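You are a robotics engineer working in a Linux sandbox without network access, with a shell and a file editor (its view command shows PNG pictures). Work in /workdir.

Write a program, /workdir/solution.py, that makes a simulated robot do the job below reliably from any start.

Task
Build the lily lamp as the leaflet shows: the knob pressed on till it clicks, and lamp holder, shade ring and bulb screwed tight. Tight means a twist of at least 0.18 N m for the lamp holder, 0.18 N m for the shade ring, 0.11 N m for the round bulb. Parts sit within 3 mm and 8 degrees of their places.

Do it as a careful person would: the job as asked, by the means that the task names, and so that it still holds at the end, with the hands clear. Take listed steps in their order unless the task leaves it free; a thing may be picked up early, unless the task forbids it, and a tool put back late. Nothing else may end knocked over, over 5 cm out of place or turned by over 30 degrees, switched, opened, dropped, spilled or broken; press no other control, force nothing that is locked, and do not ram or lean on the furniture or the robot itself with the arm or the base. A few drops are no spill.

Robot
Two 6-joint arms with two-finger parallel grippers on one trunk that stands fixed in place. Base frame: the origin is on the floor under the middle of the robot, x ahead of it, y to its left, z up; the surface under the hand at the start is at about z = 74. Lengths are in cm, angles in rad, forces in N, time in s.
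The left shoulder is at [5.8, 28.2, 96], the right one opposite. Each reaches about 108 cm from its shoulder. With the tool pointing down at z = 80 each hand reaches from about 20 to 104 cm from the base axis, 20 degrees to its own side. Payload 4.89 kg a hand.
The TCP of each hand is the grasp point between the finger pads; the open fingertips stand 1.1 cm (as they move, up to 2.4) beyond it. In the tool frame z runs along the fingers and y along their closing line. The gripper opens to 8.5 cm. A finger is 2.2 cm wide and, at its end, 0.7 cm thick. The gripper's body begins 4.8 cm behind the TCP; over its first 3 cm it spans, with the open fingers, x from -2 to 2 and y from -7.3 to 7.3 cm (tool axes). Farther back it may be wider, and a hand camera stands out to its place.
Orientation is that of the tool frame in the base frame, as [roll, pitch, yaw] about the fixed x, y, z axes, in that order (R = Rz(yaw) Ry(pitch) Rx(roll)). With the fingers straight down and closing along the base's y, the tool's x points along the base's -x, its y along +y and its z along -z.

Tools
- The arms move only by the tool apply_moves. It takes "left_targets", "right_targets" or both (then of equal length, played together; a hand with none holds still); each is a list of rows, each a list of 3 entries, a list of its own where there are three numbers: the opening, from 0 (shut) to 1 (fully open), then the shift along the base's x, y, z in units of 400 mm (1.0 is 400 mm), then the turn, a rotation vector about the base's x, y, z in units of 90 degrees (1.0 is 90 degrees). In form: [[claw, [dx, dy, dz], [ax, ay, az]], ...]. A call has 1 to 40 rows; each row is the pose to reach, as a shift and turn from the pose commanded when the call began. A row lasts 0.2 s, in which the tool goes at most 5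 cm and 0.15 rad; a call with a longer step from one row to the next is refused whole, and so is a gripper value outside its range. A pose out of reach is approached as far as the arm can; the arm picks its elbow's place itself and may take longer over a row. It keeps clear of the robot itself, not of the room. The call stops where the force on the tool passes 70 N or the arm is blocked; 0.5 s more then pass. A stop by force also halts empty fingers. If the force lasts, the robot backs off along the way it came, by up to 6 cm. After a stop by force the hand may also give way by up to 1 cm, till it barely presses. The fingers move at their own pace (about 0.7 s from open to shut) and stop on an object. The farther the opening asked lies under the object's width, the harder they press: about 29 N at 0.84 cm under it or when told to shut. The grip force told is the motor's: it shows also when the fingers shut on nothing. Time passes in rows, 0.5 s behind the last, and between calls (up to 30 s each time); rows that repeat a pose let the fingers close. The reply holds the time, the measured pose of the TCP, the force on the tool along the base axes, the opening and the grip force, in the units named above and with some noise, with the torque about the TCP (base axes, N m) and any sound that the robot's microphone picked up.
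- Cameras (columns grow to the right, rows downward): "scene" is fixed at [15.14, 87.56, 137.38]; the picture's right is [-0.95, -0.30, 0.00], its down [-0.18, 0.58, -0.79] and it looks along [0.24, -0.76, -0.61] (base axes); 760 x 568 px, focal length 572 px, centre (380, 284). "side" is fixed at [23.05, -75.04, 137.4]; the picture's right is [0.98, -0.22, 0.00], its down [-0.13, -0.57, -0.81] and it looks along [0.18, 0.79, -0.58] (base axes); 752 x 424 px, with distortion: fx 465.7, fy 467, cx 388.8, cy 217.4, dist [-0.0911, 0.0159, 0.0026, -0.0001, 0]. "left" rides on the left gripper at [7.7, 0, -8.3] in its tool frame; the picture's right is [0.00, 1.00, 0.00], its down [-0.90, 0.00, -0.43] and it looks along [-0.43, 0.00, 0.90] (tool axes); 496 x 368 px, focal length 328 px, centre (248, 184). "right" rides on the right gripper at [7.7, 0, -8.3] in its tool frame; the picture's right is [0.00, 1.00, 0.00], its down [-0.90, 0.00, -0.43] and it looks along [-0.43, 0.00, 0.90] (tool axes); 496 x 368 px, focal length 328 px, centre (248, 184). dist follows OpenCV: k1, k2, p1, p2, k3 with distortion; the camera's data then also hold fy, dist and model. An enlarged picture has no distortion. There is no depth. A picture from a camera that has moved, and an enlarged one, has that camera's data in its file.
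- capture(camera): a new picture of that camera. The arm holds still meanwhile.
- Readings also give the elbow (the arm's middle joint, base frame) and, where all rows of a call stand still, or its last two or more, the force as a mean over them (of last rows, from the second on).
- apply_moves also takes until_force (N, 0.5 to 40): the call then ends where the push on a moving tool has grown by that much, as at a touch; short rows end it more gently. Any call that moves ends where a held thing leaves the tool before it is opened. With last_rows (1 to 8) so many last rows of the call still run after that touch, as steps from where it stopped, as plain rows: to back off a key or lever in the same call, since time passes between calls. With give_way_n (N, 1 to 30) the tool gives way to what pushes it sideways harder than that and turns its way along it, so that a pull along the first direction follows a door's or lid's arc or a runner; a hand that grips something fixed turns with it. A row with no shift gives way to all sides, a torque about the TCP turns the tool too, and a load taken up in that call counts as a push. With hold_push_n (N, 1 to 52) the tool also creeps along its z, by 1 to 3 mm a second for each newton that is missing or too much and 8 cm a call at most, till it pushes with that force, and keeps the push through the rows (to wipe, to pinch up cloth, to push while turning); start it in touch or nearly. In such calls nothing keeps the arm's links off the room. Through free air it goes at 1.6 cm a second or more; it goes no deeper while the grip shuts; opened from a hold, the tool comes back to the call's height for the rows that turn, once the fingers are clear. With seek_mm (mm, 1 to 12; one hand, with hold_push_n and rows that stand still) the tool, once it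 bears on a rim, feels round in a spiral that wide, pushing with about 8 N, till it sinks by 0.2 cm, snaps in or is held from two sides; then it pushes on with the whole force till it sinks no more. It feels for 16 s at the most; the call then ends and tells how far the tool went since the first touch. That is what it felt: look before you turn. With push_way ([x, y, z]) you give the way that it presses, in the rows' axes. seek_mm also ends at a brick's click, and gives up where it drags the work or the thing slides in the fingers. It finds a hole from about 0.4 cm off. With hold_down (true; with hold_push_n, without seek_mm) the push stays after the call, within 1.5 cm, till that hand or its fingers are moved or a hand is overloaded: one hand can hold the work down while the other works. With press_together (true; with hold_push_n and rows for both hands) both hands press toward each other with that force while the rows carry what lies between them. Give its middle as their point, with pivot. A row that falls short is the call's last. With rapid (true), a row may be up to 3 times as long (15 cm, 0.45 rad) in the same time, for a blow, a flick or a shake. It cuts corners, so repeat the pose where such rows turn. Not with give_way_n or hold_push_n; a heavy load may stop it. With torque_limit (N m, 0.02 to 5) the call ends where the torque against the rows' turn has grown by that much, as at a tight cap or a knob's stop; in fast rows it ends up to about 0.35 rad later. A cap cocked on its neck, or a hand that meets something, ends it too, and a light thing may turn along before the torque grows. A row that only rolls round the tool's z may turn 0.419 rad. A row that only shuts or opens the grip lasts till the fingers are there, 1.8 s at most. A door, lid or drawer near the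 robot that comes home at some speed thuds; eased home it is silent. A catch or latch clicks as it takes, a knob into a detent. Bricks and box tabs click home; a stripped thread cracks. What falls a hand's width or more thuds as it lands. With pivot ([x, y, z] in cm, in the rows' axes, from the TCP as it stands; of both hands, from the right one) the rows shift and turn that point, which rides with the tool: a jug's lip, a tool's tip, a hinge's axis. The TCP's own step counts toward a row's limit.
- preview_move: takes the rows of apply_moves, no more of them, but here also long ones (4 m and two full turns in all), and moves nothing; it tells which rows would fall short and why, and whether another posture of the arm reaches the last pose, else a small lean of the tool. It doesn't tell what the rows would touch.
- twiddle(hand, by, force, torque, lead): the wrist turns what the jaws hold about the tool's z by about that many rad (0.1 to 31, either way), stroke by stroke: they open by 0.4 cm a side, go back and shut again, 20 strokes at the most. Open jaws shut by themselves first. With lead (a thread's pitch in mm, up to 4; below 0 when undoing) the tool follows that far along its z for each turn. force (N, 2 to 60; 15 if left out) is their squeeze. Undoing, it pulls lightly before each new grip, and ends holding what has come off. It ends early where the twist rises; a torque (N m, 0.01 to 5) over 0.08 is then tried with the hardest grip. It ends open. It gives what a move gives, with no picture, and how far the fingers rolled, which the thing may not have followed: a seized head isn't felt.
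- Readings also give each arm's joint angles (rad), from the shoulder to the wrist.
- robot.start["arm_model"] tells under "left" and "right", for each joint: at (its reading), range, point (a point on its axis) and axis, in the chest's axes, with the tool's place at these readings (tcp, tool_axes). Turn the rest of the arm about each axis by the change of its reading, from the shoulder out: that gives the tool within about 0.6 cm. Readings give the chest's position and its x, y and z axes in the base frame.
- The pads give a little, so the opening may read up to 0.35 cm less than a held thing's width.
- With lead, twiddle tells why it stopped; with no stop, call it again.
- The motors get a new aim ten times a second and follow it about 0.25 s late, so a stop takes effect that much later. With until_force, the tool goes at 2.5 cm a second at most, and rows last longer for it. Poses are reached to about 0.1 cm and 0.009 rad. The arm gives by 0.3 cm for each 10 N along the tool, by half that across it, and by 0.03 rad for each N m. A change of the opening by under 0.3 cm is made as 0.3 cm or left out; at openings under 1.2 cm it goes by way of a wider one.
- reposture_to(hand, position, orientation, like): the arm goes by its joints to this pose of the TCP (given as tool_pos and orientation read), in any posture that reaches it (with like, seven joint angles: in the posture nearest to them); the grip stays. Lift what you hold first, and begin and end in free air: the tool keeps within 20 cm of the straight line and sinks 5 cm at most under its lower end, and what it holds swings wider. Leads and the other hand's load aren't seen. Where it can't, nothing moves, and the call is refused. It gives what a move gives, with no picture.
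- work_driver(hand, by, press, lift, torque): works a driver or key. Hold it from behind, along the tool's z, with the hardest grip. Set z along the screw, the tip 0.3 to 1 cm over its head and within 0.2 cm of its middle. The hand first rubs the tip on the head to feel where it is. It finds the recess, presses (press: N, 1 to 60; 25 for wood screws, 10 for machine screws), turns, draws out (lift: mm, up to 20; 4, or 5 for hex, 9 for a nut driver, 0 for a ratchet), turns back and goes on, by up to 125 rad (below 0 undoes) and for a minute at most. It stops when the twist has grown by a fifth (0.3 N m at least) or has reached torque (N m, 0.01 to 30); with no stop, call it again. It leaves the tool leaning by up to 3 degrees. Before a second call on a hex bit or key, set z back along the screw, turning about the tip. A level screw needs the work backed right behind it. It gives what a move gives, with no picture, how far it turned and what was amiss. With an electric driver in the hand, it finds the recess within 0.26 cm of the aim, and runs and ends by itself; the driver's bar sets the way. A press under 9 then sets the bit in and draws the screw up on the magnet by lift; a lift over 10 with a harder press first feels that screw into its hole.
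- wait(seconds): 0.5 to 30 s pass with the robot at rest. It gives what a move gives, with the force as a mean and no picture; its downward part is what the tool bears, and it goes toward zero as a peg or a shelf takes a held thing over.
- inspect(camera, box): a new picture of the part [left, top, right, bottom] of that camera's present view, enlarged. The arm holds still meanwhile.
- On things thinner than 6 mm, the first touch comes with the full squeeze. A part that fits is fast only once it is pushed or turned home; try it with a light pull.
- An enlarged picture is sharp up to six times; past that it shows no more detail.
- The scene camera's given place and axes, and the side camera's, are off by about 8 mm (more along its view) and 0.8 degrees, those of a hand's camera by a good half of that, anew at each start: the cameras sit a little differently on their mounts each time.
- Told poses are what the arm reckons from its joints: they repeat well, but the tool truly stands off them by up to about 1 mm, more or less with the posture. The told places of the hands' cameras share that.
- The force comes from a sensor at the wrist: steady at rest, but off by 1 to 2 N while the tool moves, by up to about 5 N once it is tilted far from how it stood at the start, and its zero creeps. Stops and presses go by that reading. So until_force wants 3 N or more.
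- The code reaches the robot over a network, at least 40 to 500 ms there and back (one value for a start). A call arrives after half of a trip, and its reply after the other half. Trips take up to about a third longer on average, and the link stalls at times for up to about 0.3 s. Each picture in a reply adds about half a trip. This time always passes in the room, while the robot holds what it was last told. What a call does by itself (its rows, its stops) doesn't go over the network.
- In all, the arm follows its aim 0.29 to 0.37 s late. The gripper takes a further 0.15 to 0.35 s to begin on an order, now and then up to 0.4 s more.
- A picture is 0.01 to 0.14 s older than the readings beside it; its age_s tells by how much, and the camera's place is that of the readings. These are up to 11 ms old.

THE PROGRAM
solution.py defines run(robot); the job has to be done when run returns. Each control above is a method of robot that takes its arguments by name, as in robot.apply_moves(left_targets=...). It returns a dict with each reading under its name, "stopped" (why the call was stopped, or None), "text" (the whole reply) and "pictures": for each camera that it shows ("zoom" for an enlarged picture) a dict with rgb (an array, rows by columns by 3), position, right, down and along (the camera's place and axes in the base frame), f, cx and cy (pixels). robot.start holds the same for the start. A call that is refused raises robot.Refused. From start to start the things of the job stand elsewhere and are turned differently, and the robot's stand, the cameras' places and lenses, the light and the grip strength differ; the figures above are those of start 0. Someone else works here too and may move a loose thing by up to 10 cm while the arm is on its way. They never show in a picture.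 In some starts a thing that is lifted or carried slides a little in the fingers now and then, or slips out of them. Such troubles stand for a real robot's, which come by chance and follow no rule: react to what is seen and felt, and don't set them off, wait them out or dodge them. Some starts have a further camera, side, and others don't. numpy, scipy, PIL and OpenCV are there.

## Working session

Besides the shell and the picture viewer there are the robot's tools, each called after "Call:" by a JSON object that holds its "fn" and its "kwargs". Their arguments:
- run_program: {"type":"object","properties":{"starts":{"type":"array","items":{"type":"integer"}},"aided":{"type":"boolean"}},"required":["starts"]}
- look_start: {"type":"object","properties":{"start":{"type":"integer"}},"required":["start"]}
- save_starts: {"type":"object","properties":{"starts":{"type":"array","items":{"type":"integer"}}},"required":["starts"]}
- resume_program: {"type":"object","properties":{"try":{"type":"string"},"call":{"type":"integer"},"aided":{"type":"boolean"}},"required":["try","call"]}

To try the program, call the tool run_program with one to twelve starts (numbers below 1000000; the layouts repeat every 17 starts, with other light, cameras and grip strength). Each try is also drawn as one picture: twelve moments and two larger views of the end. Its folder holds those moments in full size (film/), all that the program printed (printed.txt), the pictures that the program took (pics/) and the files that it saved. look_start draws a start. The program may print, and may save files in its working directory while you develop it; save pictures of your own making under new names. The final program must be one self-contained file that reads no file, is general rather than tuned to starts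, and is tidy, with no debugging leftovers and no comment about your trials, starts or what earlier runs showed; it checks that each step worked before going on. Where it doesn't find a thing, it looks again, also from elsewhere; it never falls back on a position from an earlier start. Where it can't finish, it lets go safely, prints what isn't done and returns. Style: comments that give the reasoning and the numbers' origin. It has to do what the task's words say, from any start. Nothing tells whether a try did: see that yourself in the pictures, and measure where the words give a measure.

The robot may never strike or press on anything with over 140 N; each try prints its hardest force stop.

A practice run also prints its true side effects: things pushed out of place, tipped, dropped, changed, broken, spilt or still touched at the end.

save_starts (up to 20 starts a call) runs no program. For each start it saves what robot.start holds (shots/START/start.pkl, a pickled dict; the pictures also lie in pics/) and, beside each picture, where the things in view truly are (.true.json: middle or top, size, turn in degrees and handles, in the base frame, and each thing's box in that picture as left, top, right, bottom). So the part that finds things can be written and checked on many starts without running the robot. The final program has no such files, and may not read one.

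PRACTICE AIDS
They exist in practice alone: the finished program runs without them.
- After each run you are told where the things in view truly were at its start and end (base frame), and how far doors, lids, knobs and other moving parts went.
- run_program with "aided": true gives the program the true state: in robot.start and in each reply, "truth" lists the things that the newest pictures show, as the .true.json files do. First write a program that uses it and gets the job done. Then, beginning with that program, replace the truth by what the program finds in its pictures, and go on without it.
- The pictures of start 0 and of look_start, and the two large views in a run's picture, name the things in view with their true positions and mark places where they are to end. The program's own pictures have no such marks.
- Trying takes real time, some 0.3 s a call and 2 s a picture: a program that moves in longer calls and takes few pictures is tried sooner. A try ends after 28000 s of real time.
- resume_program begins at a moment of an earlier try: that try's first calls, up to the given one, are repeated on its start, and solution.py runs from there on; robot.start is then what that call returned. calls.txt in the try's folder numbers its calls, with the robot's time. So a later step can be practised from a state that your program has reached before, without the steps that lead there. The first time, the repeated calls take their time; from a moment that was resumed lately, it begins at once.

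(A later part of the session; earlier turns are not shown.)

```bash
cd /workdir; cat dev/src/20_arm.py dev/src/30_edges.py
```

```text
# ---------------------------------------------------------------------------- arms

# Link lengths and joint ranges, as robot.start["arm_model"] gives them for the right arm;
# the left arm is its mirror image. The ranges are cut short by a margin, and to where
# preview_move finds the elbow clear of the trunk and the hand clear of the forearm.
ARM_BASE = np.array([6.0, -42.0, 96.0])
UPPER_ARM, FOREARM, SIDE_STEP, WRIST_STEP, HAND_LENGTH = 42.5, 39.2, 13.4, 10.0, 24.2
JOINT_LOW = np.array([-2.8, -0.72, 0.3, -1.05, 0.55, -2.97])
JOINT_HIGH = np.array([2.8, 1.85, 2.70, 4.65, 2.5, 2.97])
# Where the tool waits while the other arm works, and the first two joints there.
PARKING, PARKED_JOINTS = np.array([42.0, -58.0, 112.0]), (-0.765, -0.29)
# Balls round these points of the tool and round the wrist's joints keep the hand as far
# from the axis of an upper arm as preview_move wants it.
HAND_POINTS, HAND_BALL = np.array([(0, 0, 0), (0, 0, -12), (6, 0, -9.5)]), 15.0
FARTHEST_ACROSS = 33.0      # farther to the other side, such a ball meets the other hand

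FULL_GAP = 8.5
ROW_STEP, ROW_TURN, ROW_ROLL = 4.5, 0.14, 0.40   # a tenth under what a row may do
MAX_ROWS = 40


def upper_arm(q1, q2):
    """The two ends of the right upper arm's axis."""
    out, across = np.array([np.cos(q1), np.sin(q1), 0]), np.array([-np.sin(q1), np.cos(q1), 0])
    return ARM_BASE + SIDE_STEP * across + np.outer((0, UPPER_ARM), np.sin(q2) * out + np.cos(q2) * UP)


def distance_to_line(points, a, b):
    share = np.clip((points - a) @ (b - a) / norm(b - a) ** 2, 0, 1)
    return norm(points - a - share[:, None] * (b - a)).min()


class Arm:
    """One arm: its readings, its inverse kinematics and its moves."""

    def __init__(self, link, side):
        self.link, self.side = link, side
        self.sign = 1.0 if side == "right" else -1.0
        self.mirror = np.array([1.0, self.sign, 1.0])
        self.base = ARM_BASE * self.mirror
        self.opening = 0.0 if self.read("grasp_force") > 5 else min(self.gap, FULL_GAP)

    def read(self, name):
        return np.array(self.link.readings[f"{self.side}_{name}"])

    @property
    def pose(self):
        return pose(self.read("tool_pos"), Rotation.from_euler("xyz", self.read("orientation")).as_matrix())

    @property
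    def gap(self):
        return float(self.read("finger_gap"))

    @property
    def roll(self):
        """The last joint, counted positive about the tool's z."""
        return self.sign * self.read("joint angles")[6]

    def solve(self, T):
        """Joint angles (elbow up) for a tool pose, and the places of the wrist's middle, of the
        joint before it, of the forearm's end and of the elbow; None where the arm is too short."""
        x, y, z = T[:3, :3].T * self.mirror
        wrist = T[:3, 3] * self.mirror - HAND_LENGTH * z - ARM_BASE
        radius = np.hypot(wrist[0], wrist[1])
        if radius <= SIDE_STEP:
            return None
        q1 = np.arctan2(wrist[1], wrist[0]) - np.arcsin(SIDE_STEP / radius)
        out, across = np.array([np.cos(q1), np.sin(q1), 0]), np.array([-np.sin(q1), np.cos(q1), 0])
        q5 = np.arccos(np.clip(z @ across, -1, 1))
        step = unit((z @ out) * UP - z[2] * out)
        knuckle = wrist - WRIST_STEP * step
        a, b = knuckle @ out, knuckle[2]
        bend = (a * a + b * b - UPPER_ARM ** 2 - FOREARM ** 2) / (2 * UPPER_ARM * FOREARM)
        if abs(bend) >= 1:
            return None
        q3 = np.arccos(bend)
        q2 = np.arctan2(a, b) - np.arctan2(FOREARM * np.sin(q3), UPPER_ARM + FOREARM * bend)
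        q4 = (q2 + q3 + np.pi / 2 - np.arctan2(step @ out, step[2]) + 1.3) % TURN - 1.3
        q6 = np.arctan2(step @ y, -step @ x)
        elbow = UPPER_ARM * (np.sin(q2) * out + np.cos(q2) * UP)
        places = (np.array([wrist, knuckle, knuckle - SIDE_STEP * across, elbow]) + ARM_BASE) * self.mirror
        return np.array([q1, q2, q3, q4, q5, q6]), places

    def reaches(self, T):
        """Whether the joints allow T, with the hand clear of its own upper arm and of the waiting arm."""
        found = self.solve(T)
        if found is None or np.any((found[0] < JOINT_LOW) | (found[0] > JOINT_HIGH)):
            return False
        hand = np.vstack([carry(T, HAND_POINTS), found[1][:2]]) * self.mirror
        arms = upper_arm(*found[0][:2]), upper_arm(*PARKED_JOINTS) * [1, -1, 1]
        return hand[:, 1].max() < FARTHEST_ACROSS and all(distance_to_line(hand, *ends) > HAND_BALL for ends in arms)

    def roll_at(self, T):
        found = self.solve(T)
        if found is None:
            raise OutOfReach(f"the {self.side} arm is too short")
        return found[0][5]

    def rolled(self, T, roll):
        """The pose T, turned about the tool's z till the last joint stands at roll."""
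        return T @ spin(z=roll - self.roll_at(T))

    # ---- paths: lists of poses, a row apart

    @staticmethod
    def eased(rows):
        """Shares of a way that takes so many rows at full pace; half pace at its ends
        keeps the arm from overshooting."""
        pace = np.ones(int(np.ceil(rows + 1 + 1e-6)))
        pace[[0, -1]] = 0.5
        return np.cumsum(pace) / pace.sum()

    def line(self, A, B, step=ROW_STEP, turn=ROW_TURN):
        way, twist = B[:3, 3] - A[:3, 3], rotvec(B @ inverse(A))
        return [pose(A[:3, 3] + u * way, rot(u * twist) @ A[:3, :3])
                for u in self.eased(max(norm(way) / step, norm(twist) / turn))]

    def arc(self, A, B):
        """A way from A to B that bends round the arm's base, near which the tool can't go,
        and on which the last joint runs evenly, so never into its stop. None if out of reach."""
        ends = [T[:3, 3] - self.base for T in (A, B)]
        a, b = (np.array([np.hypot(p[0], p[1]), np.arctan2(p[1], p[0]), p[2]]) for p in ends)
        lean = between(A[:3, 2], B[:3, 2])
        if self.solve(A) is None or self.solve(B) is None:
            return None
        first, last = self.roll_at(A), self.roll_at(B)

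        def at(u):
            radius, bearing, height = a + u * (b - a)
            T = pose(self.base + [radius * np.cos(bearing), radius * np.sin(bearing), height],
                     rot(u * lean) @ A[:3, :3])
            return self.rolled(T, first + u * (last - first)) if self.solve(T) else None

        coarse = [at(u) for u in np.linspace(0, 1, 9)]
        if any(T is None for T in coarse):
            return None
        rows = 8.4 * max(max(norm(Q[:3, 3] - P[:3, 3]) / ROW_STEP, norm(rotvec(Q @ inverse(P))) / ROW_TURN)
                         for P, Q in zip(coarse, coarse[1:]))
        path = [at(u) for u in self.eased(rows)]
        return None if any(T is None for T in path) else path

    def climbs(self, T, height):
        """Ways from T up to a height. The first is straight. Far out and close in the arm
        can't do that, so the second rises a little and swings upright to where it moves freely."""
        out, low = (T[:3, 3] - self.base) * [1, 1, 0], shift(z=5) @ T
        easy = pose(self.base * [1, 1, 0] + unit(out) * np.clip(norm(out), 45, 66) + height * UP,
                    rot(between(T[:3, 2], -UP)) @ T[:3, :3])
        swing = self.solve(easy) and self.arc(low, self.rolled(easy, self.roll_at(T)))
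        return [(self.line(T, raised(T, height)), [])] + ([(self.line(T, low), swing)] if swing else [])

    # ---- moves

    def play(self, path, **options):
        """Runs a path with the present opening. Tells why it stopped early, or None."""
        claw = float(np.clip(self.opening / FULL_GAP, 0, 1))
        for first in range(0, len(path), MAX_ROWS):
            here = self.pose
            rows = [[claw, ((T[:3, 3] - here[:3, 3]) / 40).tolist(),
                     (rotvec(T @ inverse(here)) / (np.pi / 2)).tolist()] for T in path[first:first + MAX_ROWS]]
            reply = self.link.call("apply_moves", **{f"{self.side}_targets": rows}, **options)
            if reply["stopped"]:
                return reply["stopped"]
        return None

    def follow(self, path):
        """A move through free air, which has to arrive. Rows count from the commanded pose,
        which a push may have left a centimetre or two off the measured one; a second move mends that."""
        stopped = self.play(path)
        if not stopped and 0.25 < norm(self.pose[:3, 3] - path[-1][:3, 3]) < 2.5:
            stopped = self.play(self.line(self.pose, path[-1]))
        if stopped:
            raise Setback(f"the {self.side} arm didn't get through: {stopped}")
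        if norm(self.pose[:3, 3] - path[-1][:3, 3]) > 0.5:
            raise OutOfReach(f"the {self.side} arm fell short")

    def go(self, T, step=ROW_STEP):
        self.follow(self.line(self.pose, T, step))

    def swing(self, T):
        path = self.arc(self.pose, T)
        if path is None:
            raise OutOfReach(f"the {self.side} arm is too short")
        self.follow(path)

    def feel(self, rise, force, step):
        """Moves straight up or down till the push has grown by force; tells whether it has."""
        return self.play(self.line(self.pose, shift(z=rise) @ self.pose, step), until_force=force) is not None

    def seek(self, force):
        """Feels round on a rim till the held part sinks, then pushes it down with force."""
        self.play([self.pose] * 3, hold_push_n=force, seek_mm=4, push_way=[0, 0, -1])

    def set_fingers(self, opening):
        """A row that only works the grip lasts till the fingers are there."""
        self.opening = opening
        claw = float(np.clip(opening / FULL_GAP, 0, 1))
        self.link.call("apply_moves", **{f"{self.side}_targets": [[claw, [0, 0, 0], [0, 0, 0]]] * 2})

    def twist(self, angle, pace=ROW_ROLL, **options):
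        """Rolls the tool about its own z."""
        count = int(np.ceil(abs(angle) / pace))
        axis, claw = self.pose[:3, 2], float(np.clip(self.opening / FULL_GAP, 0, 1))
        rows = [[claw, [0, 0, 0], (axis * angle * (i + 1) / count / (np.pi / 2)).tolist()] for i in range(count)]
        return self.link.call("apply_moves", **{f"{self.side}_targets": rows}, **options)["stopped"]


class Link:
    """The line to the robot; it keeps the newest readings, which picture replies lack."""

    def __init__(self, robot):
        self.robot = robot
        self.readings = robot.start if "left_tool_pos" in robot.start else robot.wait(seconds=0.5)
        self.clicked = False    # whether a snap has been heard since this was last reset

    def call(self, name, **arguments):
        try:
            reply = getattr(self.robot, name)(**arguments)
        except self.robot.Refused as refusal:
            raise Setback(f"{name} was refused: {refusal}") from refusal
        if "left_tool_pos" in reply:
            self.readings = reply
        self.clicked |= "snap" in str(reply.get("heard"))
        return reply


# ------------------------------------------------------------------------ pictures

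# The hand camera's place and axes (right, down, along) in the tool's frame, as the task gives them.
NOMINAL_MOUNT = pose((7.69, 0, -8.3), rot((0, -np.arcsin(0.43), 0)) @ rot((0, 0, np.pi / 2)))
PICTURE_SIZE, PICTURE_FOCAL, SHARPEST_ZOOM = np.array([496, 368]), 328.0, 6

# Mean and spread of each material's tones less the board's, from pictures under many lights.
BOARD_RGB = np.array([170.0, 137.0, 96.0])
PAINTS = {"wood": ((-0.03, 0.00, 0.00), (0.20, 0.035, 0.03)),
          "table": ((0.05, -0.245, -0.35), (0.25, 0.03, 0.025)),
          "white": ((0.15, -0.195, -0.325), (0.25, 0.03, 0.025)),
          "cream": ((0.12, -0.14, -0.08), (0.25, 0.04, 0.045)),
          "black": ((-1.20, -0.20, -0.30), (0.33, 0.09, 0.11)),
          "olive": ((-0.55, -0.38, 0.06), (0.30, 0.07, 0.12)),
          "dark green": ((-1.25, -0.88, 0.19), (0.40, 0.20, 0.12)),
          "green": ((-0.67, -2.30, 0.46), (0.25, 0.60, 0.12)),
          "deep pink": ((-0.12, 0.84, -0.72), (0.25, 0.14, 0.09)),
          "pale pink": ((0.15, 0.17, -0.47), (0.25, 0.09, 0.05)),
          "brass": ((-0.35, 0.14, 0.72), (0.45, 0.16, 0.20))}
UNSEEN = 0.3    # the likeness given to what a picture can't show: a little less than even


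def tones_of(rgb):
    """Brightness and two hues in logarithms, where a colour cast is a mere offset; the 16 keeps
    the grain of dark places down. Shadows change only the brightness, so that counts less."""
    r, g, b = np.moveaxis(np.log(rgb + 16), -1, 0)
    return np.stack([0.25 * (r + 2 * g + b), 1.5 * (r - g), 1.2 * (g - b)], -1).astype(np.float32)


class Camera:
    """How a hand camera sits on its tool, and how it renders colours."""

    def __init__(self):
        self.mount, self.gains, self.paints = NOMINAL_MOUNT, np.ones(3), dict(PAINTS)


class View:
    """A picture of a hand camera, with the tool's pose and the fingers' gap as it was taken."""

    def __init__(self, camera, picture, tool, gap):
        self.camera, self.tool, self.gap = camera, tool, round(gap, 1)
        self.rgb = cv2.GaussianBlur(np.asarray(picture["rgb"], np.float32), (0, 0), 0.7)
        self.tones = tones_of(self.rgb)
        self.focal, self.centre = picture["f"], np.array([picture["cx"], picture["cy"]]) - 0.5
        self.size = np.array(self.rgb.shape[1::-1])

    @property
    def eye(self):
        return self.tool @ self.camera.mount

    def pixels(self, seen):
        """Picture places of points in the camera's frame."""
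        return self.centre + self.focal * seen[..., :2] / np.maximum(seen[..., 2:], 0.1)

    def project(self, points):
        return self.pixels(carry(inverse(self.eye), points))

    def rays(self, pixels):
        flat = (np.asarray(pixels, float) - self.centre) / self.focal
        return unit(np.concatenate([flat, np.ones_like(flat[..., :1])], -1)) @ self.eye[:3, :3].T

    def on_level(self, pixels, height):
        rays, eye = self.rays(pixels), self.eye[:3, 3]
        return eye + rays * (height - eye[2]) / np.minimum(rays[..., 2:], -0.05)

    def inside(self, pixels, border=3):
        return np.all((pixels > border) & (pixels < self.size - 1 - border), axis=-1)

    def shows(self, points, models):
        """Which points are in the picture, and behind neither the fingers nor these (shape, pose) pairs."""
        to_camera = inverse(self.eye)
        seen = carry(to_camera, points)
        shown = self.inside(self.pixels(seen))
        if shown.any():
            screens = [(hand_shape(self.gap), self.tool), *models]
            shown[shown] = ~hidden(seen[shown], triangles_of(screens, to_camera))
        return shown

    @property
    def grid(self):
        return np.dstack(np.meshgrid(np.arange(self.size[0]), np.arange(self.size[1])))

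    def covered(self, models):
        """A mask of the pixels that these (shape, pose) pairs fill."""
        mask = np.zeros(self.size[::-1], np.uint8)
        for shape, T in models:
            corners = carry(inverse(self.eye) @ T, shape.corners)
            for face in self.pixels(corners[corners[..., 2].min(1) > 1]):
                cv2.fillConvexPoly(mask, np.round(face * 4).astype(np.int32), 1, shift=2)
        return cv2.dilate(mask, np.ones((3, 3))) > 0

    def fingers(self):
        return self.covered([(hand_shape(self.gap), self.tool)])

    def over(self, board, level):
        """For each pixel, the place on a level that it looks at, in the board's frame."""
        return carry(inverse(board), self.on_level(self.grid, level))[..., :2]

    def colours(self):
        return tones_of(self.rgb * self.camera.gains) - tones_of(BOARD_RGB)

    def paint_distances(self):
        """How many spreads each pixel lies from each material. Where red or blue is at the
        sensor's limit, the true colour may have any more of it."""
        colours, full, distances = self.colours(), self.rgb > 240, {}
        for name, (mean, spread) in self.camera.paints.items():
            off = (colours - np.float32(mean)) / np.float32(spread)
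            off[full[..., 0] & (off[..., 1] < 0), 1] = 0
            off[full[..., 2] & (off[..., 2] > 0), 2] = 0
            distances[name] = norm(off)
        return distances

    def likeness(self, kind, board):
        """For each pixel, from 0 to 1, how much more it is like this kind of part than like any other
        material. A colour over 4.5 spreads from all is none of them; glare has lost its colour."""
        distances = dict(self.paint_distances)
        on_board = np.all(np.abs(self.over(board, BOARD_LEVEL)) < BOARD_HALF - 0.3, axis=-1)
        distances["table"] = np.where(on_board, np.inf, distances["table"])
        own = np.min([distances.pop(name) for name in kind.paints], axis=0)
        likeness = np.clip(0.5 + 0.4 * (np.min(list(distances.values()), axis=0).clip(max=4.5) - own), 0, 1)
        likeness[self.rgb[..., 1] > 245] = 0.7
        likeness[self.fingers] = UNSEEN
        return likeness.astype(np.float32)


# ------------------------------------------------------------------- fitting edges

def triangles_of(models, to_camera):
    """The triangles of (shape, pose) pairs in a camera's frame."""
    return np.vstack([carry(to_camera @ T, shape.triangles) for shape, T in models])


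def hidden(seen, triangles):
    """Which points lie behind one of the triangles; all in a camera's frame."""
    triangles = triangles[triangles[:, :, 2].min(1) > 0.5]
    rays, flat = seen / seen[:, 2:], triangles[..., :2] / triangles[..., 2:]
    near = np.all((flat.max(1) > rays[:, :2].min(0)) & (flat.min(1) < rays[:, :2].max(0)), axis=1)
    a, b, c = np.moveaxis(triangles[near], 1, 0)
    volume = (a * np.cross(b, c)).sum(1)
    solid = np.abs(volume) > 1e-7
    # A ray is a mix of a triangle's corners; it hits where all three shares are positive.
    shares = [rays.astype(np.float32) @ (np.cross(p, q)[solid] / volume[solid, None]).T.astype(np.float32)
              for p, q in ((b, c), (c, a), (a, b))]
    hit = np.minimum(np.minimum(shares[0], shares[1]), shares[2]) > 0
    return np.any(hit & ((shares[0] + shares[1] + shares[2]) * (seen[:, 2:] - 0.12) > 1), axis=1)


def visible_lines(view, shape, T, others=()):
    """The edge points of a shape at T that the view shows, past itself, the fingers
    and the other (shape, pose) pairs."""
    points, ways = shape.lines(carry(inverse(T), view.eye[:3, 3]), 0.1 + 0.025 * shape.radius)
    shown = view.shows(carry(T, points), [(shape, T), *others])
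    return points[shown], ways[shown]


def seek_edges(view, pixels, normals, reach):
    """Looks across each expected edge, about reach pixels far. Gives the offset of the
    likeliest edge, and its worth from 0 to 1, which sinks with weakness and distance."""
    step = max(0.7, reach / 6)
    offsets = step * np.arange(-int(2.5 * reach / step) - 3, int(2.5 * reach / step) + 4)
    along = normals[:, ::-1] * [1, -1]
    profile = 0
    for aside in (-1.5, 0, 1.5):
        places = ((pixels + aside * along)[:, None] + offsets[:, None] * normals[:, None]).astype(np.float32)
        profile = profile + cv2.remap(view.tones, places, None, cv2.INTER_LINEAR, borderMode=cv2.BORDER_REPLICATE) / 3
    slope = norm(profile[:, 2:] - profile[:, :-2])
    before, here, after = slope[:, :-2], slope[:, 1:-1], slope[:, 2:]
    vertex = 0.5 * (after - before) / np.maximum(2 * here - before - after, 1e-6)     # of a parabola through the three
    peak = offsets[2:-2] + step * np.clip(vertex, -0.5, 0.5)
    # Grain alone makes slopes up to about 0.025; 0.1 more is a plain edge.
    strength = np.maximum(here - 0.025, 0) * ((here >= before) & (here >= after))
    nearness = np.exp(-0.5 * (peak / reach) ** 2)
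    best = (np.arange(len(pixels)), (strength / (strength + 0.2) * nearness).argmax(1))
    return peak[best], (strength / (strength + 0.05) * nearness)[best]


def fit_edges(scene, doubt, reaches):
    """Finds the parameters for which the shapes' edges lie on those in the pictures.

    scene(parameters) lists (view, shape, pose, other things in the way); doubt is how far
    each parameter may be expected to lie from zero. The search narrows through reaches (cm).
    Gives the parameters and the worth of every edge point in the last round."""
    doubt = np.asarray(doubt, float)
    x, worth = np.zeros(len(doubt)), np.zeros(0)

    def frames(parameters):
        return [inverse(view.eye) @ T for view, _, T, _ in scene(parameters)]

    for reach in reaches:
        sights = [(view, *visible_lines(view, shape, T, others)) for view, shape, T, others in scene(x)]
        for _ in range(3):
            nudged = [frames(x + 1e-4 * direction) for direction in np.eye(len(x))]
            slopes, misses, weights, worths = [], [], [], []
            for i, ((view, points, ways), M) in enumerate(zip(sights, frames(x))):
                if len(points) == 0:
                    continue
                seen = carry(M, points)
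                pixels = view.pixels(seen)
                normals = unit(view.pixels(carry(M, points + 0.01 * ways)) - pixels)[:, ::-1] * [1, -1]
                wide = max(1.0, reach * view.focal / max(seen[:, 2].mean(), 1))
                miss, good = seek_edges(view, pixels, normals, wide)
                slopes.append(np.stack([((view.pixels(carry(N[i], points)) - pixels) * normals).sum(1) / 1e-4
                                        for N in nudged], 1))
                misses.append(miss)
                weights.append(good / wide ** 2)
                worths.append(good)
            if not slopes:
                return x, np.zeros(0)
            J, miss, weight, worth = np.vstack(slopes), *map(np.concatenate, (misses, weights, worths))
            x = x + np.linalg.solve(J.T @ (J * weight[:, None]) + np.diag(doubt ** -2),
                                    J.T @ (weight * miss) - x / doubt ** 2)
    return x, worth
```

```bash
cd /workdir; cat dev/src/40_find.py dev/src/45_lamp.py
```

```text
# ------------------------------------------------------------------ finding things

def find_board(views):
    """The board's pose from overviews: the rectangle of its size that is yellower within than without."""
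    share = np.linspace(-1, 1, 25)[:, None]
    sides = [(np.array(normal), np.array(normal[::-1])) for normal in ((1, 0), (-1, 0), (0, 1), (0, -1))]
    rim = np.vstack([(normal + share * along) * BOARD_HALF for normal, along in sides])
    outward = np.repeat([normal for normal, _ in sides], len(share), axis=0)
    places = np.stack(np.meshgrid(np.arange(30.0, 90), np.arange(-25.0, 30)), -1).reshape(-1, 1, 2)
    best, board = 0.0, None
    for yaw in np.arange(-12, 13, 3) * DEG:
        score = 0
        for view in views:
            yellow = np.where(view.fingers, np.nan, cv2.blur(view.tones[..., 2], (5, 5)))
            samples = []
            for aside in (-1.5, 1.5):
                flat = places + (rim + aside * outward) @ rot((0, 0, yaw))[:2, :2].T
                pixels = view.project(np.dstack([flat, np.full(flat.shape[:2], BOARD_LEVEL)])).astype(np.float32)
                samples.append(cv2.remap(yellow, pixels, None, cv2.INTER_NEAREST, borderValue=np.nan))
            score = score + np.nan_to_num(np.clip(samples[0] - samples[1], -0.35, 0.35)).mean(1)
        if score.max() > best:
            best, board = score.max(), upright((*places[score.argmax(), 0], BOARD_LEVEL), yaw)
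    # The step to the table is 0.35, and two overviews see most of the rim.
    return fit_board(views, board, (1.5, 0.7, 0.4)) if best > 0.15 else None


def fit_board(views, board, reaches):
    def placed(x):
        return shift(x[0], x[1]) @ board @ spin(z=x[2])

    return placed(fit_edges(lambda x: [(view, BOARD, placed(x), ()) for view in views], (2, 2, 0.05), reaches)[0])


def balance(view, board):
    """Learns a camera's colours from the board and from the table at its ends. The white
    whorl differs from the table by so little that it has to be told relative to that."""
    camera, outside = view.camera, np.abs(view.over(board, BOARD_LEVEL)) - BOARD_HALF
    on_board = (outside.max(-1) < -1.5) & ~view.fingers
    wood = on_board & (norm(view.tones[..., 1:] - np.median(view.tones[on_board], axis=0)[1:]) < 0.06)
    camera.gains = BOARD_RGB / np.median(view.rgb[wood], axis=0)
    table = (np.abs(outside.max(-1) - 3) < 1.5) & (view.paint_distances["table"] < 3) & (view.rgb.max(-1) < 240)
    if table.sum() > 300:
        offset = (np.median(view.colours()[table], axis=0) - PAINTS["table"][0]) * [0, 1, 1]
        camera.paints.update({name: (PAINTS[name][0] + offset, PAINTS[name][1]) for name in ("table", "white")})


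def ground_level(board, points):
    """The height of what lies under these points: the board or the table."""
    on_board = np.all(np.abs(carry(inverse(board), points)[..., :2]) < BOARD_HALF, axis=-1)
    return np.where(on_board, BOARD_LEVEL, TABLE_LEVEL)


@functools.lru_cache(maxsize=None)
def attitudes(kind):
    """Rotations about 18 degrees apart that cover all ways for a part to stand, lean or lie."""
    spins = np.arange(0, kind.period - 1e-6, min(kind.period / 6, 15 * DEG)) if kind.period else [0.0]
    return np.array([rot((tilt * np.cos(way), tilt * np.sin(way), 0)) @ rot((0, 0, turn)) for tilt in kind.tilts
                     for way in np.linspace(0, TURN, max(1, round(20 * np.sin(tilt))), endpoint=False)
                     for turn in spins])


def about_middle(kind, axes, middles):
    """The poses of a part with these axes and middles."""
    poses = np.tile(np.eye(4), (len(axes), 1, 1))
    poses[:, :3, :3], poses[:, :3, 3] = axes, middles - axes @ kind.shape.middle
    return poses


def depth_below_middle(kind, axes):
    return -((kind.shape.points - kind.shape.middle) @ axes[..., 2, :].T).min(0)


def match_outlines(view, likeness, kind, poses, slack):
    """How well a part's outline at each of these poses, which share their middle, matches the likeness,
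    at the best shift of up to slack (in part radii). Half of a score is for standing out against a band
    around it, half for leaving nothing nearby unexplained. Gives the scores and the shifts in pixels."""
    shape, size = kind.shape, 14     # the picture is scaled till the part's radius is 14 pixels
    middle = carry(inverse(view.eye) @ poses[0], shape.middle)
    centre, scale = view.pixels(middle), shape.radius * view.focal / middle[2] / size
    half, slack = size + 6, int(slack * size)
    steps = scale * np.arange(-half - slack, half + slack + 1)
    window = cv2.remap(cv2.GaussianBlur(likeness, (0, 0), 0.4 * scale),
                       (np.dstack(np.meshgrid(steps, steps)) + centre).astype(np.float32), None,
                       cv2.INTER_LINEAR, borderValue=UNSEEN)
    side = 2 * half + 1
    patches = np.lib.stride_tricks.sliding_window_view(window, (side, side)).reshape(-1, side * side)

    M = (inverse(view.eye) @ poses).astype(np.float32)
    cloud = kind.coloured(shape.radius / size / 1.5).astype(np.float32)
    pixels = view.pixels(cloud @ M[:, :3, :3].transpose(0, 2, 1) + M[:, None, :3, 3])
    column, row = np.moveaxis(np.clip(np.round((pixels - centre) / scale) + half, 2, side - 3).astype(int), -1, 0)
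    within = np.zeros((len(poses), side, side), np.uint8)
    within[np.arange(len(poses))[:, None], row, column] = 1
    band = cv2.dilate(within.reshape(-1, side), np.ones((5, 5))).reshape(within.shape) - within
    within, band = (mask.reshape(len(poses), -1).astype(np.float32) for mask in (within, band))
    contrast = (within / within.sum(1, keepdims=True) - band / band.sum(1, keepdims=True)) @ patches.T
    within -= within.mean(1, keepdims=True)
    spread = norm(within)[:, None]
    scores = (contrast + within @ patches.T / spread / np.maximum(spread, side * patches.std(1))) / 2
    row, column = np.divmod(scores.argmax(1), 2 * slack + 1)
    return scores.max(1), scale * (np.stack([column, row], 1) - slack)


def colour_share(thing, views, board, screens):
    """How much the pictures have a thing's own colour where they should show it, from 0 to 1."""
    kind, values = thing.kind, []
    points = carry(thing.pose, kind.coloured(kind.shape.radius / 12))
    for view in views:
        column, row = np.round(view.project(points[view.shows(points, [thing.model] + screens)])).astype(int).T
        values.extend(view.likeness(kind, board)[row, column])
    return np.mean(values) if values else 0.0


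def guesses(view, likeness, kind, pixel, level):
    """The best (score, thing) near a pixel for each of the ways to rest on a level:
    upright, leaning, lying and upside down."""
    axes = attitudes(kind)
    heights = level + depth_below_middle(kind, axes)
    poses = about_middle(kind, axes, view.on_level(pixel, heights[0]))
    scores, shifts = match_outlines(view, likeness, kind, poses, 0.6)
    ways = np.digitize(np.arccos(np.clip(axes[:, 2, 2], -1, 1)), np.array([9, 45, 135]) * DEG)
    found = []
    for way in np.unique(ways):
        i = np.where(ways == way, scores, -1).argmax()
        middle = view.on_level(pixel + shifts[i], heights[i])
        found.append((scores[i], Thing(kind, pose(middle - axes[i] @ kind.shape.middle, axes[i]))))
    return found


def spots(view, likeness, kind, level, count):
    """The pixels that stand out most in the likeness, at the size of this kind of part."""
    radius = kind.shape.radius * view.focal / (view.eye[2, 3] - level)
    shrink = max(1.0, radius / 6)
    small = cv2.resize(likeness, None, fx=1 / shrink, fy=1 / shrink, interpolation=cv2.INTER_AREA)
    near, far = (cv2.GaussianBlur(small, (0, 0), share * radius / shrink) for share in (0.55, 1.5))
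    response = near - far
    peaks = np.argwhere((response >= cv2.dilate(response, np.ones((7, 7)))) & (response > 0.06))
    peaks = peaks[np.argsort(-response[tuple(peaks.T)])[:count]]
    return (peaks[:, ::-1] + 0.5) * shrink - 0.5


def fit_thing(thing, views, screens, doubt, reaches, frame=None):
    """Moves a thing till its edges fit, and tells how well they do. The doubts are for shifts along
    and turns about the axes of the frame, which is upright in the thing's middle if not given."""
    frame = pose(thing.middle) if frame is None else frame
    within = inverse(frame) @ thing.pose

    def placed(x):
        return frame @ pose(x[:3], rot(x[3:])) @ within

    x, worth = fit_edges(lambda x: [(view, thing.kind.shape, placed(x), screens) for view in views], doubt, reaches)
    return Thing(thing.kind, placed(x)), (worth.mean() if len(worth) > 10 else 0.0)


def search(views, kind, count, board, known):
    """Looks through pictures from above for so many parts of a kind, beside the known things."""
    found = []
    for view in views:
        likeness = view.likeness(kind, board)
        likeness[view.covered([thing.model for thing in known])] = 0.1
        # Beyond the table's near edge, 5 cm from the board's, floor and stand mimic dark parts.
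        beyond = view.over(board, TABLE_LEVEL)[..., 0] < -BOARD_HALF[0] - 5
        likeness[beyond] = np.minimum(likeness[beyond], UNSEEN)
        for pixel in spots(view, likeness, kind, BOARD_LEVEL, count + 2):
            level = float(ground_level(board, view.on_level(pixel, BOARD_LEVEL)))
            for score, thing in guesses(view, likeness, kind, pixel, level):
                # Most parts rest the usual way, and the leaflet behind the board has pictures of them all.
                unusual = abs(tilt_of(thing.pose) - kind.tilts[0]) > 0.1
                behind = carry(inverse(board), thing.middle)[0] > BOARD_HALF[0]
                found.append((score - 0.06 * unusual - 0.25 * behind, view, thing))
    chosen = []
    for score, view, thing in sorted(found, key=lambda entry: -entry[0]):
        if score > 0.3 and len(chosen) < count and all(
                norm(thing.middle - other.middle) > max(2.1, 0.7 * kind.shape.radius) for other in chosen):
            lean = 1e-3 if tilt_of(thing.pose) < 0.1 else 0.1
            chosen.append(fit_thing(thing, [view], [], (0.5, 0.5, 0.05, lean, lean, 0.1), (0.4, 0.2))[0])
    return chosen


def suggestions(views, maps, kind, middle):
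    """A few clearly different poses for a part near a middle that match its outline in all views."""
    axes, total, normal, pull = attitudes(kind), 0, 0, 0
    for view, likeness in zip(views, maps):
        scores, shifts = match_outlines(view, likeness, kind, about_middle(kind, axes, middle), 0.7)
        rays = view.rays(view.project(middle) + shifts)
        across = np.eye(3) - rays[:, :, None] * rays[:, None]
        total, normal, pull = total + scores / len(views), normal + across, pull + across @ view.eye[:3, 3]
    poses = about_middle(kind, axes, np.linalg.solve(normal, pull[..., None])[..., 0])    # where the rays meet
    telling, chosen = ([0, 2] if kind is LEAF else [2]), []
    for i in np.argsort(-total):
        if len(chosen) < 5 and total[i] > total.max() - 0.2 and all(
                (axes[i] * T[:3, :3]).sum(0)[telling].min() < np.cos(30 * DEG) for T in chosen):
            chosen.append(poses[i])
    return [Thing(kind, T) for T in chosen]


def measure(thing, views, board, others):
    """A part's exact pose from close pictures out of different directions, or None if they
    don't show it. Every way to rest is tried, since from above they look much alike."""
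    kind, screens = thing.kind, [other.model for other in others]
    maps = [np.where(v.covered(screens), UNSEEN, v.likeness(kind, board)) for v in views]

    def judged(guess, reaches):
        fitted, worth = fit_thing(guess, views, screens, (0.5, 0.5, 0.5, 0.2, 0.2, 0.2), reaches)
        outline = np.mean([match_outlines(v, m, kind, fitted.pose[None], 0.15)[0][0] for v, m in zip(views, maps)])
        # Only its bore tells that the knob is upside down. Taking it to be so costs about 0.19
        # of worth where the bore isn't there, but also 0.03 where it is.
        return worth + outline + 0.09 * (kind is KNOB and tilt_of(fitted.pose) > 135 * DEG), outline, fitted

    starts = suggestions(views, maps, kind, thing.middle)
    starts += [guess.upended() for guess in starts[:1] if kind is KNOB]
    tries = [judged(guess, (0.6, 0.3, 0.15, 0.08, 0.05)) for guess in starts]
    _, outline, best = max(tries, key=lambda entry: entry[0])
    if tilt_of(best.pose) > 4 * DEG:
        # A shadow's edge can hold a tilted part's fit off by some degrees; new starts shake it loose.
        tries += [judged(best.swivelled(turn), (0.3, 0.15, 0.08, 0.05))
                  for turn in 10 * DEG * np.vstack([np.eye(3), -np.eye(3)])]
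        _, outline, best = max(tries, key=lambda entry: entry[0])
    return settle(best, views, board, screens) if outline > 0.25 else None


def resting(kind, axes, place, level):
    """A part with these axes, its middle over a place and its lowest point on a level."""
    middle = np.append(place[:2], level + depth_below_middle(kind, axes))
    return Thing(kind, pose(middle - axes @ kind.shape.middle, axes))


def settle(thing, views, board, screens):
    """Pictures from above tell tilt and height least well. So a part that is close to
    standing or lying flat on the board or the table is taken to do just that."""
    kind = thing.kind
    if kind.reversible and tilt_of(thing.pose) > np.pi / 2:
        thing = thing.upended()
    globe = carry(thing.pose, GLOBE_HEIGHT * UP)
    if kind is BULB and norm(globe - carry(board @ STAND_PLACE, GLOBE_HEIGHT * UP)) < 0.7:
        thing = Thing(kind, pose(globe - GLOBE_HEIGHT * UP))    # the stand hides the cap, which would tell the tilt
    tilt, cloud = tilt_of(thing.pose), thing.cloud()
    levels = np.unique(ground_level(board, cloud))
    level = levels[np.abs(levels - cloud[:, 2].min()).argmin()]
    flat = kind.lying if len(levels) == 1 and abs(tilt - kind.lying) < 14 * DEG else 0.0
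    axes = rot(unit(between(UP, thing.pose[:3, 2])) * (flat - tilt)) @ thing.pose[:3, :3]
    settled = resting(kind, axes, thing.middle, level)
    if (not flat and tilt > 4 * DEG) or abs(settled.middle[2] - thing.middle[2]) > 0.35:    # it leans on something
        return thing
    return fit_thing(settled, views, screens, (0.2, 0.2, 1e-4, 1e-5, 1e-5, 0.1), (0.15, 0.08, 0.04))[0]


# ---------------------------------------------------------------- finding the lamp

def assembled(foot, mounted):
    """The lamp's things in the base frame, from the foot's pose and the parts in its frame."""
    return [Thing(FOOT, foot)] + [Thing(part.kind, foot @ part.pose) for part in mounted]


def mean_over(views, maps, points, poses):
    """For each pose, the mean of the views' maps over the points that ride on it."""
    places = points @ poses[:, :3, :3].transpose(0, 2, 1) + poses[:, None, :3, 3]
    samples = np.array([cv2.remap(values, view.project(places).astype(np.float32), None, cv2.INTER_LINEAR,
                                  borderValue=np.nan) for view, values in zip(views, maps)])
    seen = np.isfinite(samples).sum((0, 2))
    return np.nansum(samples, (0, 2)) / np.maximum(seen, len(points))


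def lamp_likeness(views, board, things, poses, screens=()):
    """How well each pose of the lamp puts these things of it onto their own colours. Only the
    points count that the screens, (shape, pose) pairs, leave in sight from high above."""
    eye, scores, weights = inverse(shift(z=50) @ spin(x=np.pi)), [], []
    for thing in things:
        points = carry(thing.pose, thing.kind.coloured(0.5))
        if screens:
            points = points[~hidden(carry(eye, points), triangles_of(screens, eye))]
        if len(points):
            scores.append(mean_over(views, [view.likeness(thing.kind, board) for view in views],
                                    points[::len(points) // 80 + 1], poses))
            weights.append(len(points))
    return np.average(scores, axis=0, weights=weights)


def find_lamp(views, board, mounted, yaw):
    """The foot's pose to a centimetre, from overviews of the board; None if they don't show it."""
    xs, ys = (np.arange(-half, half) for half in BOARD_HALF)
    poses = np.array([upright(carry(board, (x, y, 0)), yaw) for x in xs for y in ys])
    things = assembled(np.eye(4), mounted)
    broad = [thing for thing in things if thing.kind in (FOOT, CALYX, *WHORLS)]
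    scores = lamp_likeness(views, board, broad, poses, [thing.model for thing in things])
    return poses[scores.argmax()] if scores.max() > 0.45 else None


def find_lamp_yaw(views, board, foot, mounted):
    """The foot's pose with its turn. On the bare foot only the knob's shaft tells that: a small
    spot that is less olive than what is round it, and unlike glare is so from every side."""
    poses = np.array([foot @ spin(z=turn) for turn in np.arange(0, 360, 2) * DEG])
    if mounted:
        telling = [part for part in mounted if part.kind in (KNOB, LEAF)]
        return poses[lamp_likeness(views, board, telling, poses).argmax()]
    maps = []
    for view in views:
        olive, scale = view.likeness(FOOT, board), view.focal / norm(view.eye[:3, 3] - foot[:3, 3])
        maps.append(cv2.GaussianBlur(olive, (0, 0), 0.7 * scale) - cv2.GaussianBlur(olive, (0, 0), 0.15 * scale))
    return poses[mean_over(views, maps, SHAFT + np.outer((0.4, 0.7, 1.0), UP) * SHAFT_LENGTH, poses).argmax()]


def fit_lamp(views, foot, mounted, screens, doubt, reaches):
    """Shifts and turns the lamp till the edges of its fast parts fit; tells how well they do."""
    def placed(x):
        return shift(*x[:3]) @ foot @ spin(z=x[3])

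    def scene(x):
        things = assembled(placed(x), mounted)
        return [(view, *thing.model, [other.model for other in things if other is not thing] + screens)
                for view in views for thing in things if thing.kind in (FOOT, KNOB, HOLDER)]

    x, worth = fit_edges(scene, doubt, reaches)
    return placed(x), worth


def calibrate(views, foot, reaches):
    """Sets a camera's mount from its pictures of the bare foot, and gives the foot's pose. The
    mount is told to be off by some 5 mm and 0.5 degrees; rolling the hand tells that from the foot's place."""
    camera, start = views[0].camera, views[0].camera.mount

    def scene(x):
        camera.mount = start @ pose(x[:3], rot(x[3:6]))
        return [(view, FOOT.shape, shift(x[6], x[7]) @ foot @ spin(z=x[8]), ()) for view in views]

    x, worth = fit_edges(scene, [0.5] * 3 + [0.01] * 3 + [1, 1, 0.05], reaches)
    return scene(x)[0][2], (worth.mean() if len(worth) else 0.0)
```

```bash
cd /workdir; cat dev/src/50_plan.py dev/src/55_load.py
```

```text
# ------------------------------------------------------------------ keeping clear

CORNERS = np.array(list(itertools.product((-1, 1), repeat=3)))
JOINT_RADIUS = 6.0      # of balls round the joints of the wrist
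ARM_ROOM = 9.0          # round the axes of wrist and forearm, whose housings reach out by up to 7 cm
LEAST_ROOM = 0.3        # three times the error of the arm and of what is measured


def box_distances(coordinates, gap):
    """How far each of the hand's boxes is from points, whose x, y and z in the tool's frame are given."""
    middles, halves = hand_boxes(round(gap, 1))
    return np.sqrt(sum(np.maximum(np.abs(along - middle[:, None]) - half[:, None], 0) ** 2
                       for along, middle, half in zip(coordinates, middles.T, halves.T)))


class Room:
    """What the hand must keep clear of. The fingertips may come close to what they work
    on (near); everything else of the hand, and all other things (far), want more room."""

    def __init__(self, board, near, far):
        self.board = board
        rim = BOARD.cloud(0.4)
        rim = rim[(rim[:, 2] == 0) & np.any(np.abs(rim[:, :2]) > BOARD_HALF - 0.01, axis=1)]
        close = np.vstack([carry(board, rim)] + [thing.cloud() for thing in near])
        self.points = np.asfortranarray(np.vstack([close] + [thing.cloud() for thing in far]))
        self.is_near = np.arange(len(self.points)) < len(close)
        self.tree = cKDTree(self.points)

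    def headroom(self, points):
        """How far points are from the ground and from the zones of things that aren't measured:
        the leaflet, which leans back from just behind the board and ends at z = 100.5; the potted
        flowers beyond the board's far right corner; and the robot's own trunk, a beam that ends
        at x = 16 and z = 80, with the arms' bases on its ends and a mast behind its middle."""
        x, y, _ = np.moveaxis(carry(inverse(self.board), points), -1, 0)
        z = points[..., 2]
        leaflet = np.maximum(0.89 * (BOARD_HALF[0] + 0.5 + 0.5 * (z - TABLE_LEVEL) - x), z - 101.5)
        flowers = np.max([24 - x, y + 46, z - 110], axis=0)
        between_bases = np.minimum(20 - np.abs(points[..., 1]), np.minimum(z - 80, points[..., 0]))
        trunk = np.max([points[..., 0] - 16, z - 112, between_bases], axis=0)
        return np.min([z - ground_level(self.board, points), leaflet, flowers, trunk], axis=0)

    def hand_room(self, T, gap):
        """The room round the hand at T, up to 4 cm; below zero if even the fingertips lack theirs."""
        middles, halves = hand_boxes(round(gap, 1))
        free = self.headroom(carry(T, middles[:, None] + halves[:, None] * CORNERS)).min(1)
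        tips, rest = free[:4].min(), min(free[4:].min(), 4.0)
        x, y, z = local = (T[:3, :3].T @ (self.points - T[:3, 3]).T).astype(np.float32)
        around = (np.abs(x - 2) < 12) & (np.abs(y) < 12) & (np.abs(z + 13) < 20)
        if around.any():
            distances = box_distances(local[:, around], gap)
            to_tips, near = distances[:4].min(0), self.is_near[around]
            tips = min(tips, to_tips[near].min(initial=4))
            rest = min(rest, to_tips[~near].min(initial=4), distances[4:].min())
        return rest if tips > 0.08 else -1.0

    def way_room(self, poses, gap):
        """The least room round the hand along a way."""
        least = np.inf
        for T in poses:
            least = min(least, self.hand_room(T, gap))
            if least < LEAST_ROOM:
                break
        return least

    def placing_room(self, Q, kind):
        """The least room round a hand that sets a part down at Q, opens and rises."""
        return min(self.hand_room(Q, width_of(kind)), self.way_room(above(Q), width_of(kind) + PLAY))

    def room_for(self, points):
        return min(self.tree.query(points, distance_upper_bound=8)[0].min(), self.headroom(points).min())

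    def clears(self, arm, T):
        """Whether wrist and forearm are clear with the tool at T."""
        joints = arm.solve(T)[1]
        axes = np.linspace(joints[:-1], joints[1:], 7).reshape(-1, 3)
        return (self.headroom(joints[:-1]).min() > JOINT_RADIUS
                and self.tree.query(axes, distance_upper_bound=ARM_ROOM)[0].min() >= ARM_ROOM)

    def suits(self, arm, T):
        return arm.reaches(T) and self.clears(arm, T)

    def allows(self, hand, goal):
        """Whether a hand, with its load as that sits now, can set this down at a goal and let go."""
        Q = goal @ inverse(hand.load.pose)
        return all(self.suits(hand, T) for T in above(Q)) and self.placing_room(Q, hand.load.kind) >= LEAST_ROOM


# ---------------------------------------------------------------- planning a grip

# For each kind: the width that the pads close on; the heights on the part, best first, that the pads'
# lowest corner may come down to (over the petals' necks, over the holder's flange); and the directions
# in which they can close (on a whorl between the petals).
ALL_ROUND, BETWEEN_PETALS = np.arange(0, 360, 15), np.arange(30, 360, 60)
GRIPS = {KNOB: (2.2, (0.3,), ALL_ROUND), SLEEVE: (2.18, (0.7, 0.3), ALL_ROUND),
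         LEAF: (2.37, (0.2, 0.45), ALL_ROUND), CALYX: (2.58, (0.5,), np.arange(0, 360, 18)),
         HOLDER: (2.76, (2.2,), ALL_ROUND), RING: (4.16, (0.25, 0.5), ALL_ROUND),
         BULB: (2 * GLOBE_RADIUS, (GLOBE_HEIGHT - 1,), ALL_ROUND),
         **dict.fromkeys(WHORLS, (4.1, (0.5,), BETWEEN_PETALS))}
PLAY = 0.9              # how much wider than a part the fingers open
STEEPEST = 65 * DEG     # beyond this lean the wrist comes down to the table


def width_of(kind):
    return GRIPS[kind][0]


def grip(kind, closing, lean, floor, lying):
    """The tool's pose in a part's frame: closing across its axis in the given direction, and
    leaning from that axis about the closing line."""
    tip, slant = tip_reach(width_of(kind)), abs(lean)
    axes = spin(z=closing - np.pi / 2) @ spin(y=-lean) @ FINGERS_DOWN
    if kind is BULB:
        return shift(z=GLOBE_HEIGHT) @ axes @ shift(z=GLOBE_HEIGHT - floor - tip)
    if slant > np.pi / 2:
        return kind.turned_over @ grip(kind, -closing, np.sign(lean) * (np.pi - slant), 0.3, lying)
    # A leaning pad covers most of a low hub if its lowest corner is just short of the part's axis. Its other
    # corner (the pad is 2.2 wide) has to reach 0.7 past the axis, or the part is squeezed out; on a lying
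    # part it has to stay 0.2 over the ground.
    across, side = 2.2 * np.cos(slant), np.copysign(1, lean)
    short = max(min(0.3, across - 0.7), 1.1 - 1.55 * slant, across - width_of(kind) / 2 + 0.2 if lying else -np.inf)
    corner = floor * UP - side * short * np.cross(axes[:3, 1], UP)
    return pose(corner - carry(axes, (1.1 * side, 0, tip))) @ axes


def grips(kind, tilt, straight):
    """All grips on a part that is so tilted, each with a cost. A straight grip has the tool along its axis."""
    _, floors, closings = GRIPS[kind]
    leans = [0.0] if straight else np.unique(np.round(np.append(np.arange(-170, 180, 10) * DEG, [tilt, -tilt]), 3))
    rolls = np.arange(-90, 90, 30) * DEG if kind is BULB and not straight else [0.0]    # a ball takes any
    for closing, lean, roll, (rank, floor) in itertools.product(closings * DEG, leans, rolls, enumerate(floors)):
        askew = abs(np.cos(closing)) * (kind is LEAF)       # closing square to its blade leaves that most room
        yield 0.15 * rank + 0.3 * abs(roll) + askew, grip(kind, closing, lean, floor, tilt > 60 * DEG) @ spin(z=roll)


def spares_petals(kind, G):
    """Whether the shut fingers touch only the hub. If they met a petal, they would turn the part."""
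    cloud = kind.shape.cloud(0.15)
    reach = norm(cloud[:, :2])
    petals = cloud[(reach > width_of(kind) / 2 + 0.1) & (reach < 4.5)]
    return not kind.period or box_distances(carry(inverse(G), petals).T, width_of(kind)).min() > 0.08


def grip_centre(kind):
    """The place on a part's axis that lies between the pads."""
    floor = GRIPS[kind][1][0]
    return UP * (GLOBE_HEIGHT if kind is BULB else (floor + min(kind.height, floor + 2)) / 2)


def squared(thing):
    """The frame to lay grips out in. A round part's is turned so that x points downhill, which makes
    one closing line level."""
    T = thing.pose
    downhill = np.arctan2(T[1, 2], T[0, 2]) * (norm(T[:2, 2]) > 0.01)
    return T if thing.kind.period else upright(T[:3, 3], downhill) @ spin(y=tilt_of(T))


def lean_of(tool):
    return np.pi - tilt_of(tool)


def way_in(P, threaded):
    """The poses on the way to a grip P: a start, a place to look from, and one just over it.
    The way runs along the fingers, or along the rod if the part is threaded onto that."""
    over = shift(z=2) @ P
    return [shift(z=back) @ over if threaded else over @ shift(z=-back) for back in (9, 4.5, 0)]


def above(T, heights=(0, 1.5, 3.5, 6, 9, 12, 16)):
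    return [shift(z=height) @ T for height in heights]


class Plan:
    """A hand, a part with the tool's pose on it (both in the base frame), and where the part goes."""

    def __init__(self, arm, thing, pick, goal, cost):
        self.arm, self.thing, self.pick, self.goal, self.cost = arm, thing, pick, goal, cost


def best_plan(arms, thing, goals, pick_room, place_room, lamp_room, straight=False, shunned=()):
    """The cheapest grip that can take a thing and bring it to one of the goal poses, or None.
    Leaning costs, so does little room, and so does reaching over to the other arm's side.

    The goals differ only by turns about the upright. pick_room has the thing in it; lamp_room and
    place_room haven't. Plans like the shunned ones are passed over."""
    kind, gap, T = thing.kind, width_of(thing.kind) + PLAY, squared(thing)
    options = []
    for cost, G in grips(kind, tilt_of(T), straight):
        at_pick, at_goal = lean_of(T @ G), lean_of(goals[0] @ G)
        if max(at_pick, at_goal) < STEEPEST:
            # Fingers that close on a slope push the part along before they both hold it.
            options.append((cost + at_pick ** 2 + at_goal ** 2 + at_goal + 2 * (T @ G)[2, 1] ** 2, G))

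    rooms = {}

    def room_to_place(Q):
        key = np.round(Q, 2).tobytes()
        if key not in rooms:
            rooms[key] = place_room.placing_room(Q, kind)
        return rooms[key]

    best = None
    for cost, G in sorted(options, key=lambda option: option[0]):
        if best and cost + 0.15 > best.cost:
            break
        if not spares_petals(kind, G) or not any(room_to_place(goal @ G) >= LEAST_ROOM for goal in goals):
            continue
        P = T @ G
        path = way_in(P, thing.threaded)
        path += above(path[0], (4, 8, 13))
        able = [arm for arm in arms if all(pick_room.suits(arm, X) for X in [P] + path[:4])
                and not any(plan.arm is arm and norm(rotvec(P @ inverse(plan.pick))) < 0.3
                            and norm(P[:3, 3] - plan.pick[:3, 3]) < 2 for plan in shunned)]
        room = pick_room.way_room([P] + path, gap) if able else 0
        if room < LEAST_ROOM or not (thing.threaded or all(
                lamp_room.room_for(carry(X @ inverse(P), thing.cloud(0.6))) > 0.2 for X in path)):
            continue
        for arm, goal in itertools.product(able, goals):
            Q = goal @ G
            total = (cost + 0.3 / min(room, 2) + 0.01 * max(0, arm.sign * P[1, 3] + 5))
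            if (best and total + 0.15 > best.cost) or not arm.reaches(Q):
                continue
            if room_to_place(Q) < LEAST_ROOM:
                continue
            rolls = np.array([arm.roll_at(P), arm.roll_at(Q)])      # near its stop the wrist has no play left
            total += 0.3 / min(room_to_place(Q), 2) + 0.01 * np.ptp(rolls) + 0.3 * max(0, np.abs(rolls).max() - 2.5)
            if (best is None or total < best.cost) and all(place_room.suits(arm, X) for X in above(Q, (0, 16))):
                best = Plan(arm, Thing(kind, T, thing.threaded), P, goal, total)
    return best


def alike(kind, T):
    """The poses in which a part would look as it does at T; for a round part, a choice of them."""
    return [T @ spin(z=turn) for turn in np.arange(0, TURN - 1e-6, kind.period or 15 * DEG)]


# ------------------------------------------------------------- a part in the fingers

def slips(kind, sight):
    """Ways for a part to have moved in the fingers, in a frame with y along the closing line and z along
    the part. The pads keep it centred between them and, unless it is a ball, square to them. A slide
    along the hand camera's line of sight shows least, so it is tried at two lengths."""
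    moves = [shift(x=0.4), shift(z=0.4), pose(0.4 * sight), pose(0.8 * sight)]
    moves += [spin(y=swing) for swing in (0.15, 0.35, 0.7)]
    if kind is BULB:
        moves += [spin(x=0.15), spin(x=0.35)]
    if kind.period:
        moves += [spin(z=0.1), spin(z=0.2), spin(z=0.35)]
    return moves + [inverse(move) for move in moves]


def fit_load(part, own, side, screens):
    """Fits a held part to the picture of its hand's own camera and to one from the side.
    Gives the part and how well its edges fit."""
    kind, closing = part.kind, own.tool[:3, 1]
    across = unit(np.cross(closing, part.pose[:3, 2]))
    frame = pose(carry(part.pose, grip_centre(kind)), np.stack([across, closing, np.cross(across, closing)], 1))
    ray, behind_hand = unit(frame[:3, 3] - own.eye[:3, 3]), screens + [(hand_shape(own.gap, whole=True), own.tool)]
    # The last four are the pictures' own errors: the first tells the distance only by the part's
    # size, to about 1.5 mm, and the second is off by as much as the other arm is.
    doubt = (0.2, 0.02, 0.2, 0.06 if kind is BULB else 0.005, 0.06, 0.1, 0.15, 0.06, 0.06, 0.06)

    def fitted(slip):
        def moved(x):
            return slip @ pose(x[:3], rot(x[3:6]))

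        def scene(x):
            T = frame @ moved(x) @ inverse(frame) @ part.pose
            return [(own, kind.shape, pose(x[6] * ray) @ T, screens), (side, kind.shape, pose(x[7:]) @ T, behind_hand)]

        x, worth = fit_edges(scene, doubt, (0.3, 0.15, 0.08, 0.04))
        return (worth.mean() if len(worth) > 10 else 0.0), moved(x)

    sight = ray @ frame[:3, :3]
    worth, slip = fitted(np.eye(4))
    for _ in range(3):
        better, other = max((fitted(slip @ move) for move in slips(kind, sight)), key=lambda entry: entry[0])
        if better < worth + 0.02:
            break
        worth, slip = better, other
    # Unless the part has plainly slid, the distance at which it was taken is better than both.
    if norm(slip[:3, 3]) < 0.2:
        slip = pose(-sight * (sight @ slip[:3, 3])) @ slip
    else:
        worth, slip = fitted(slip)
    return Thing(kind, frame @ slip @ inverse(frame) @ part.pose), worth
```

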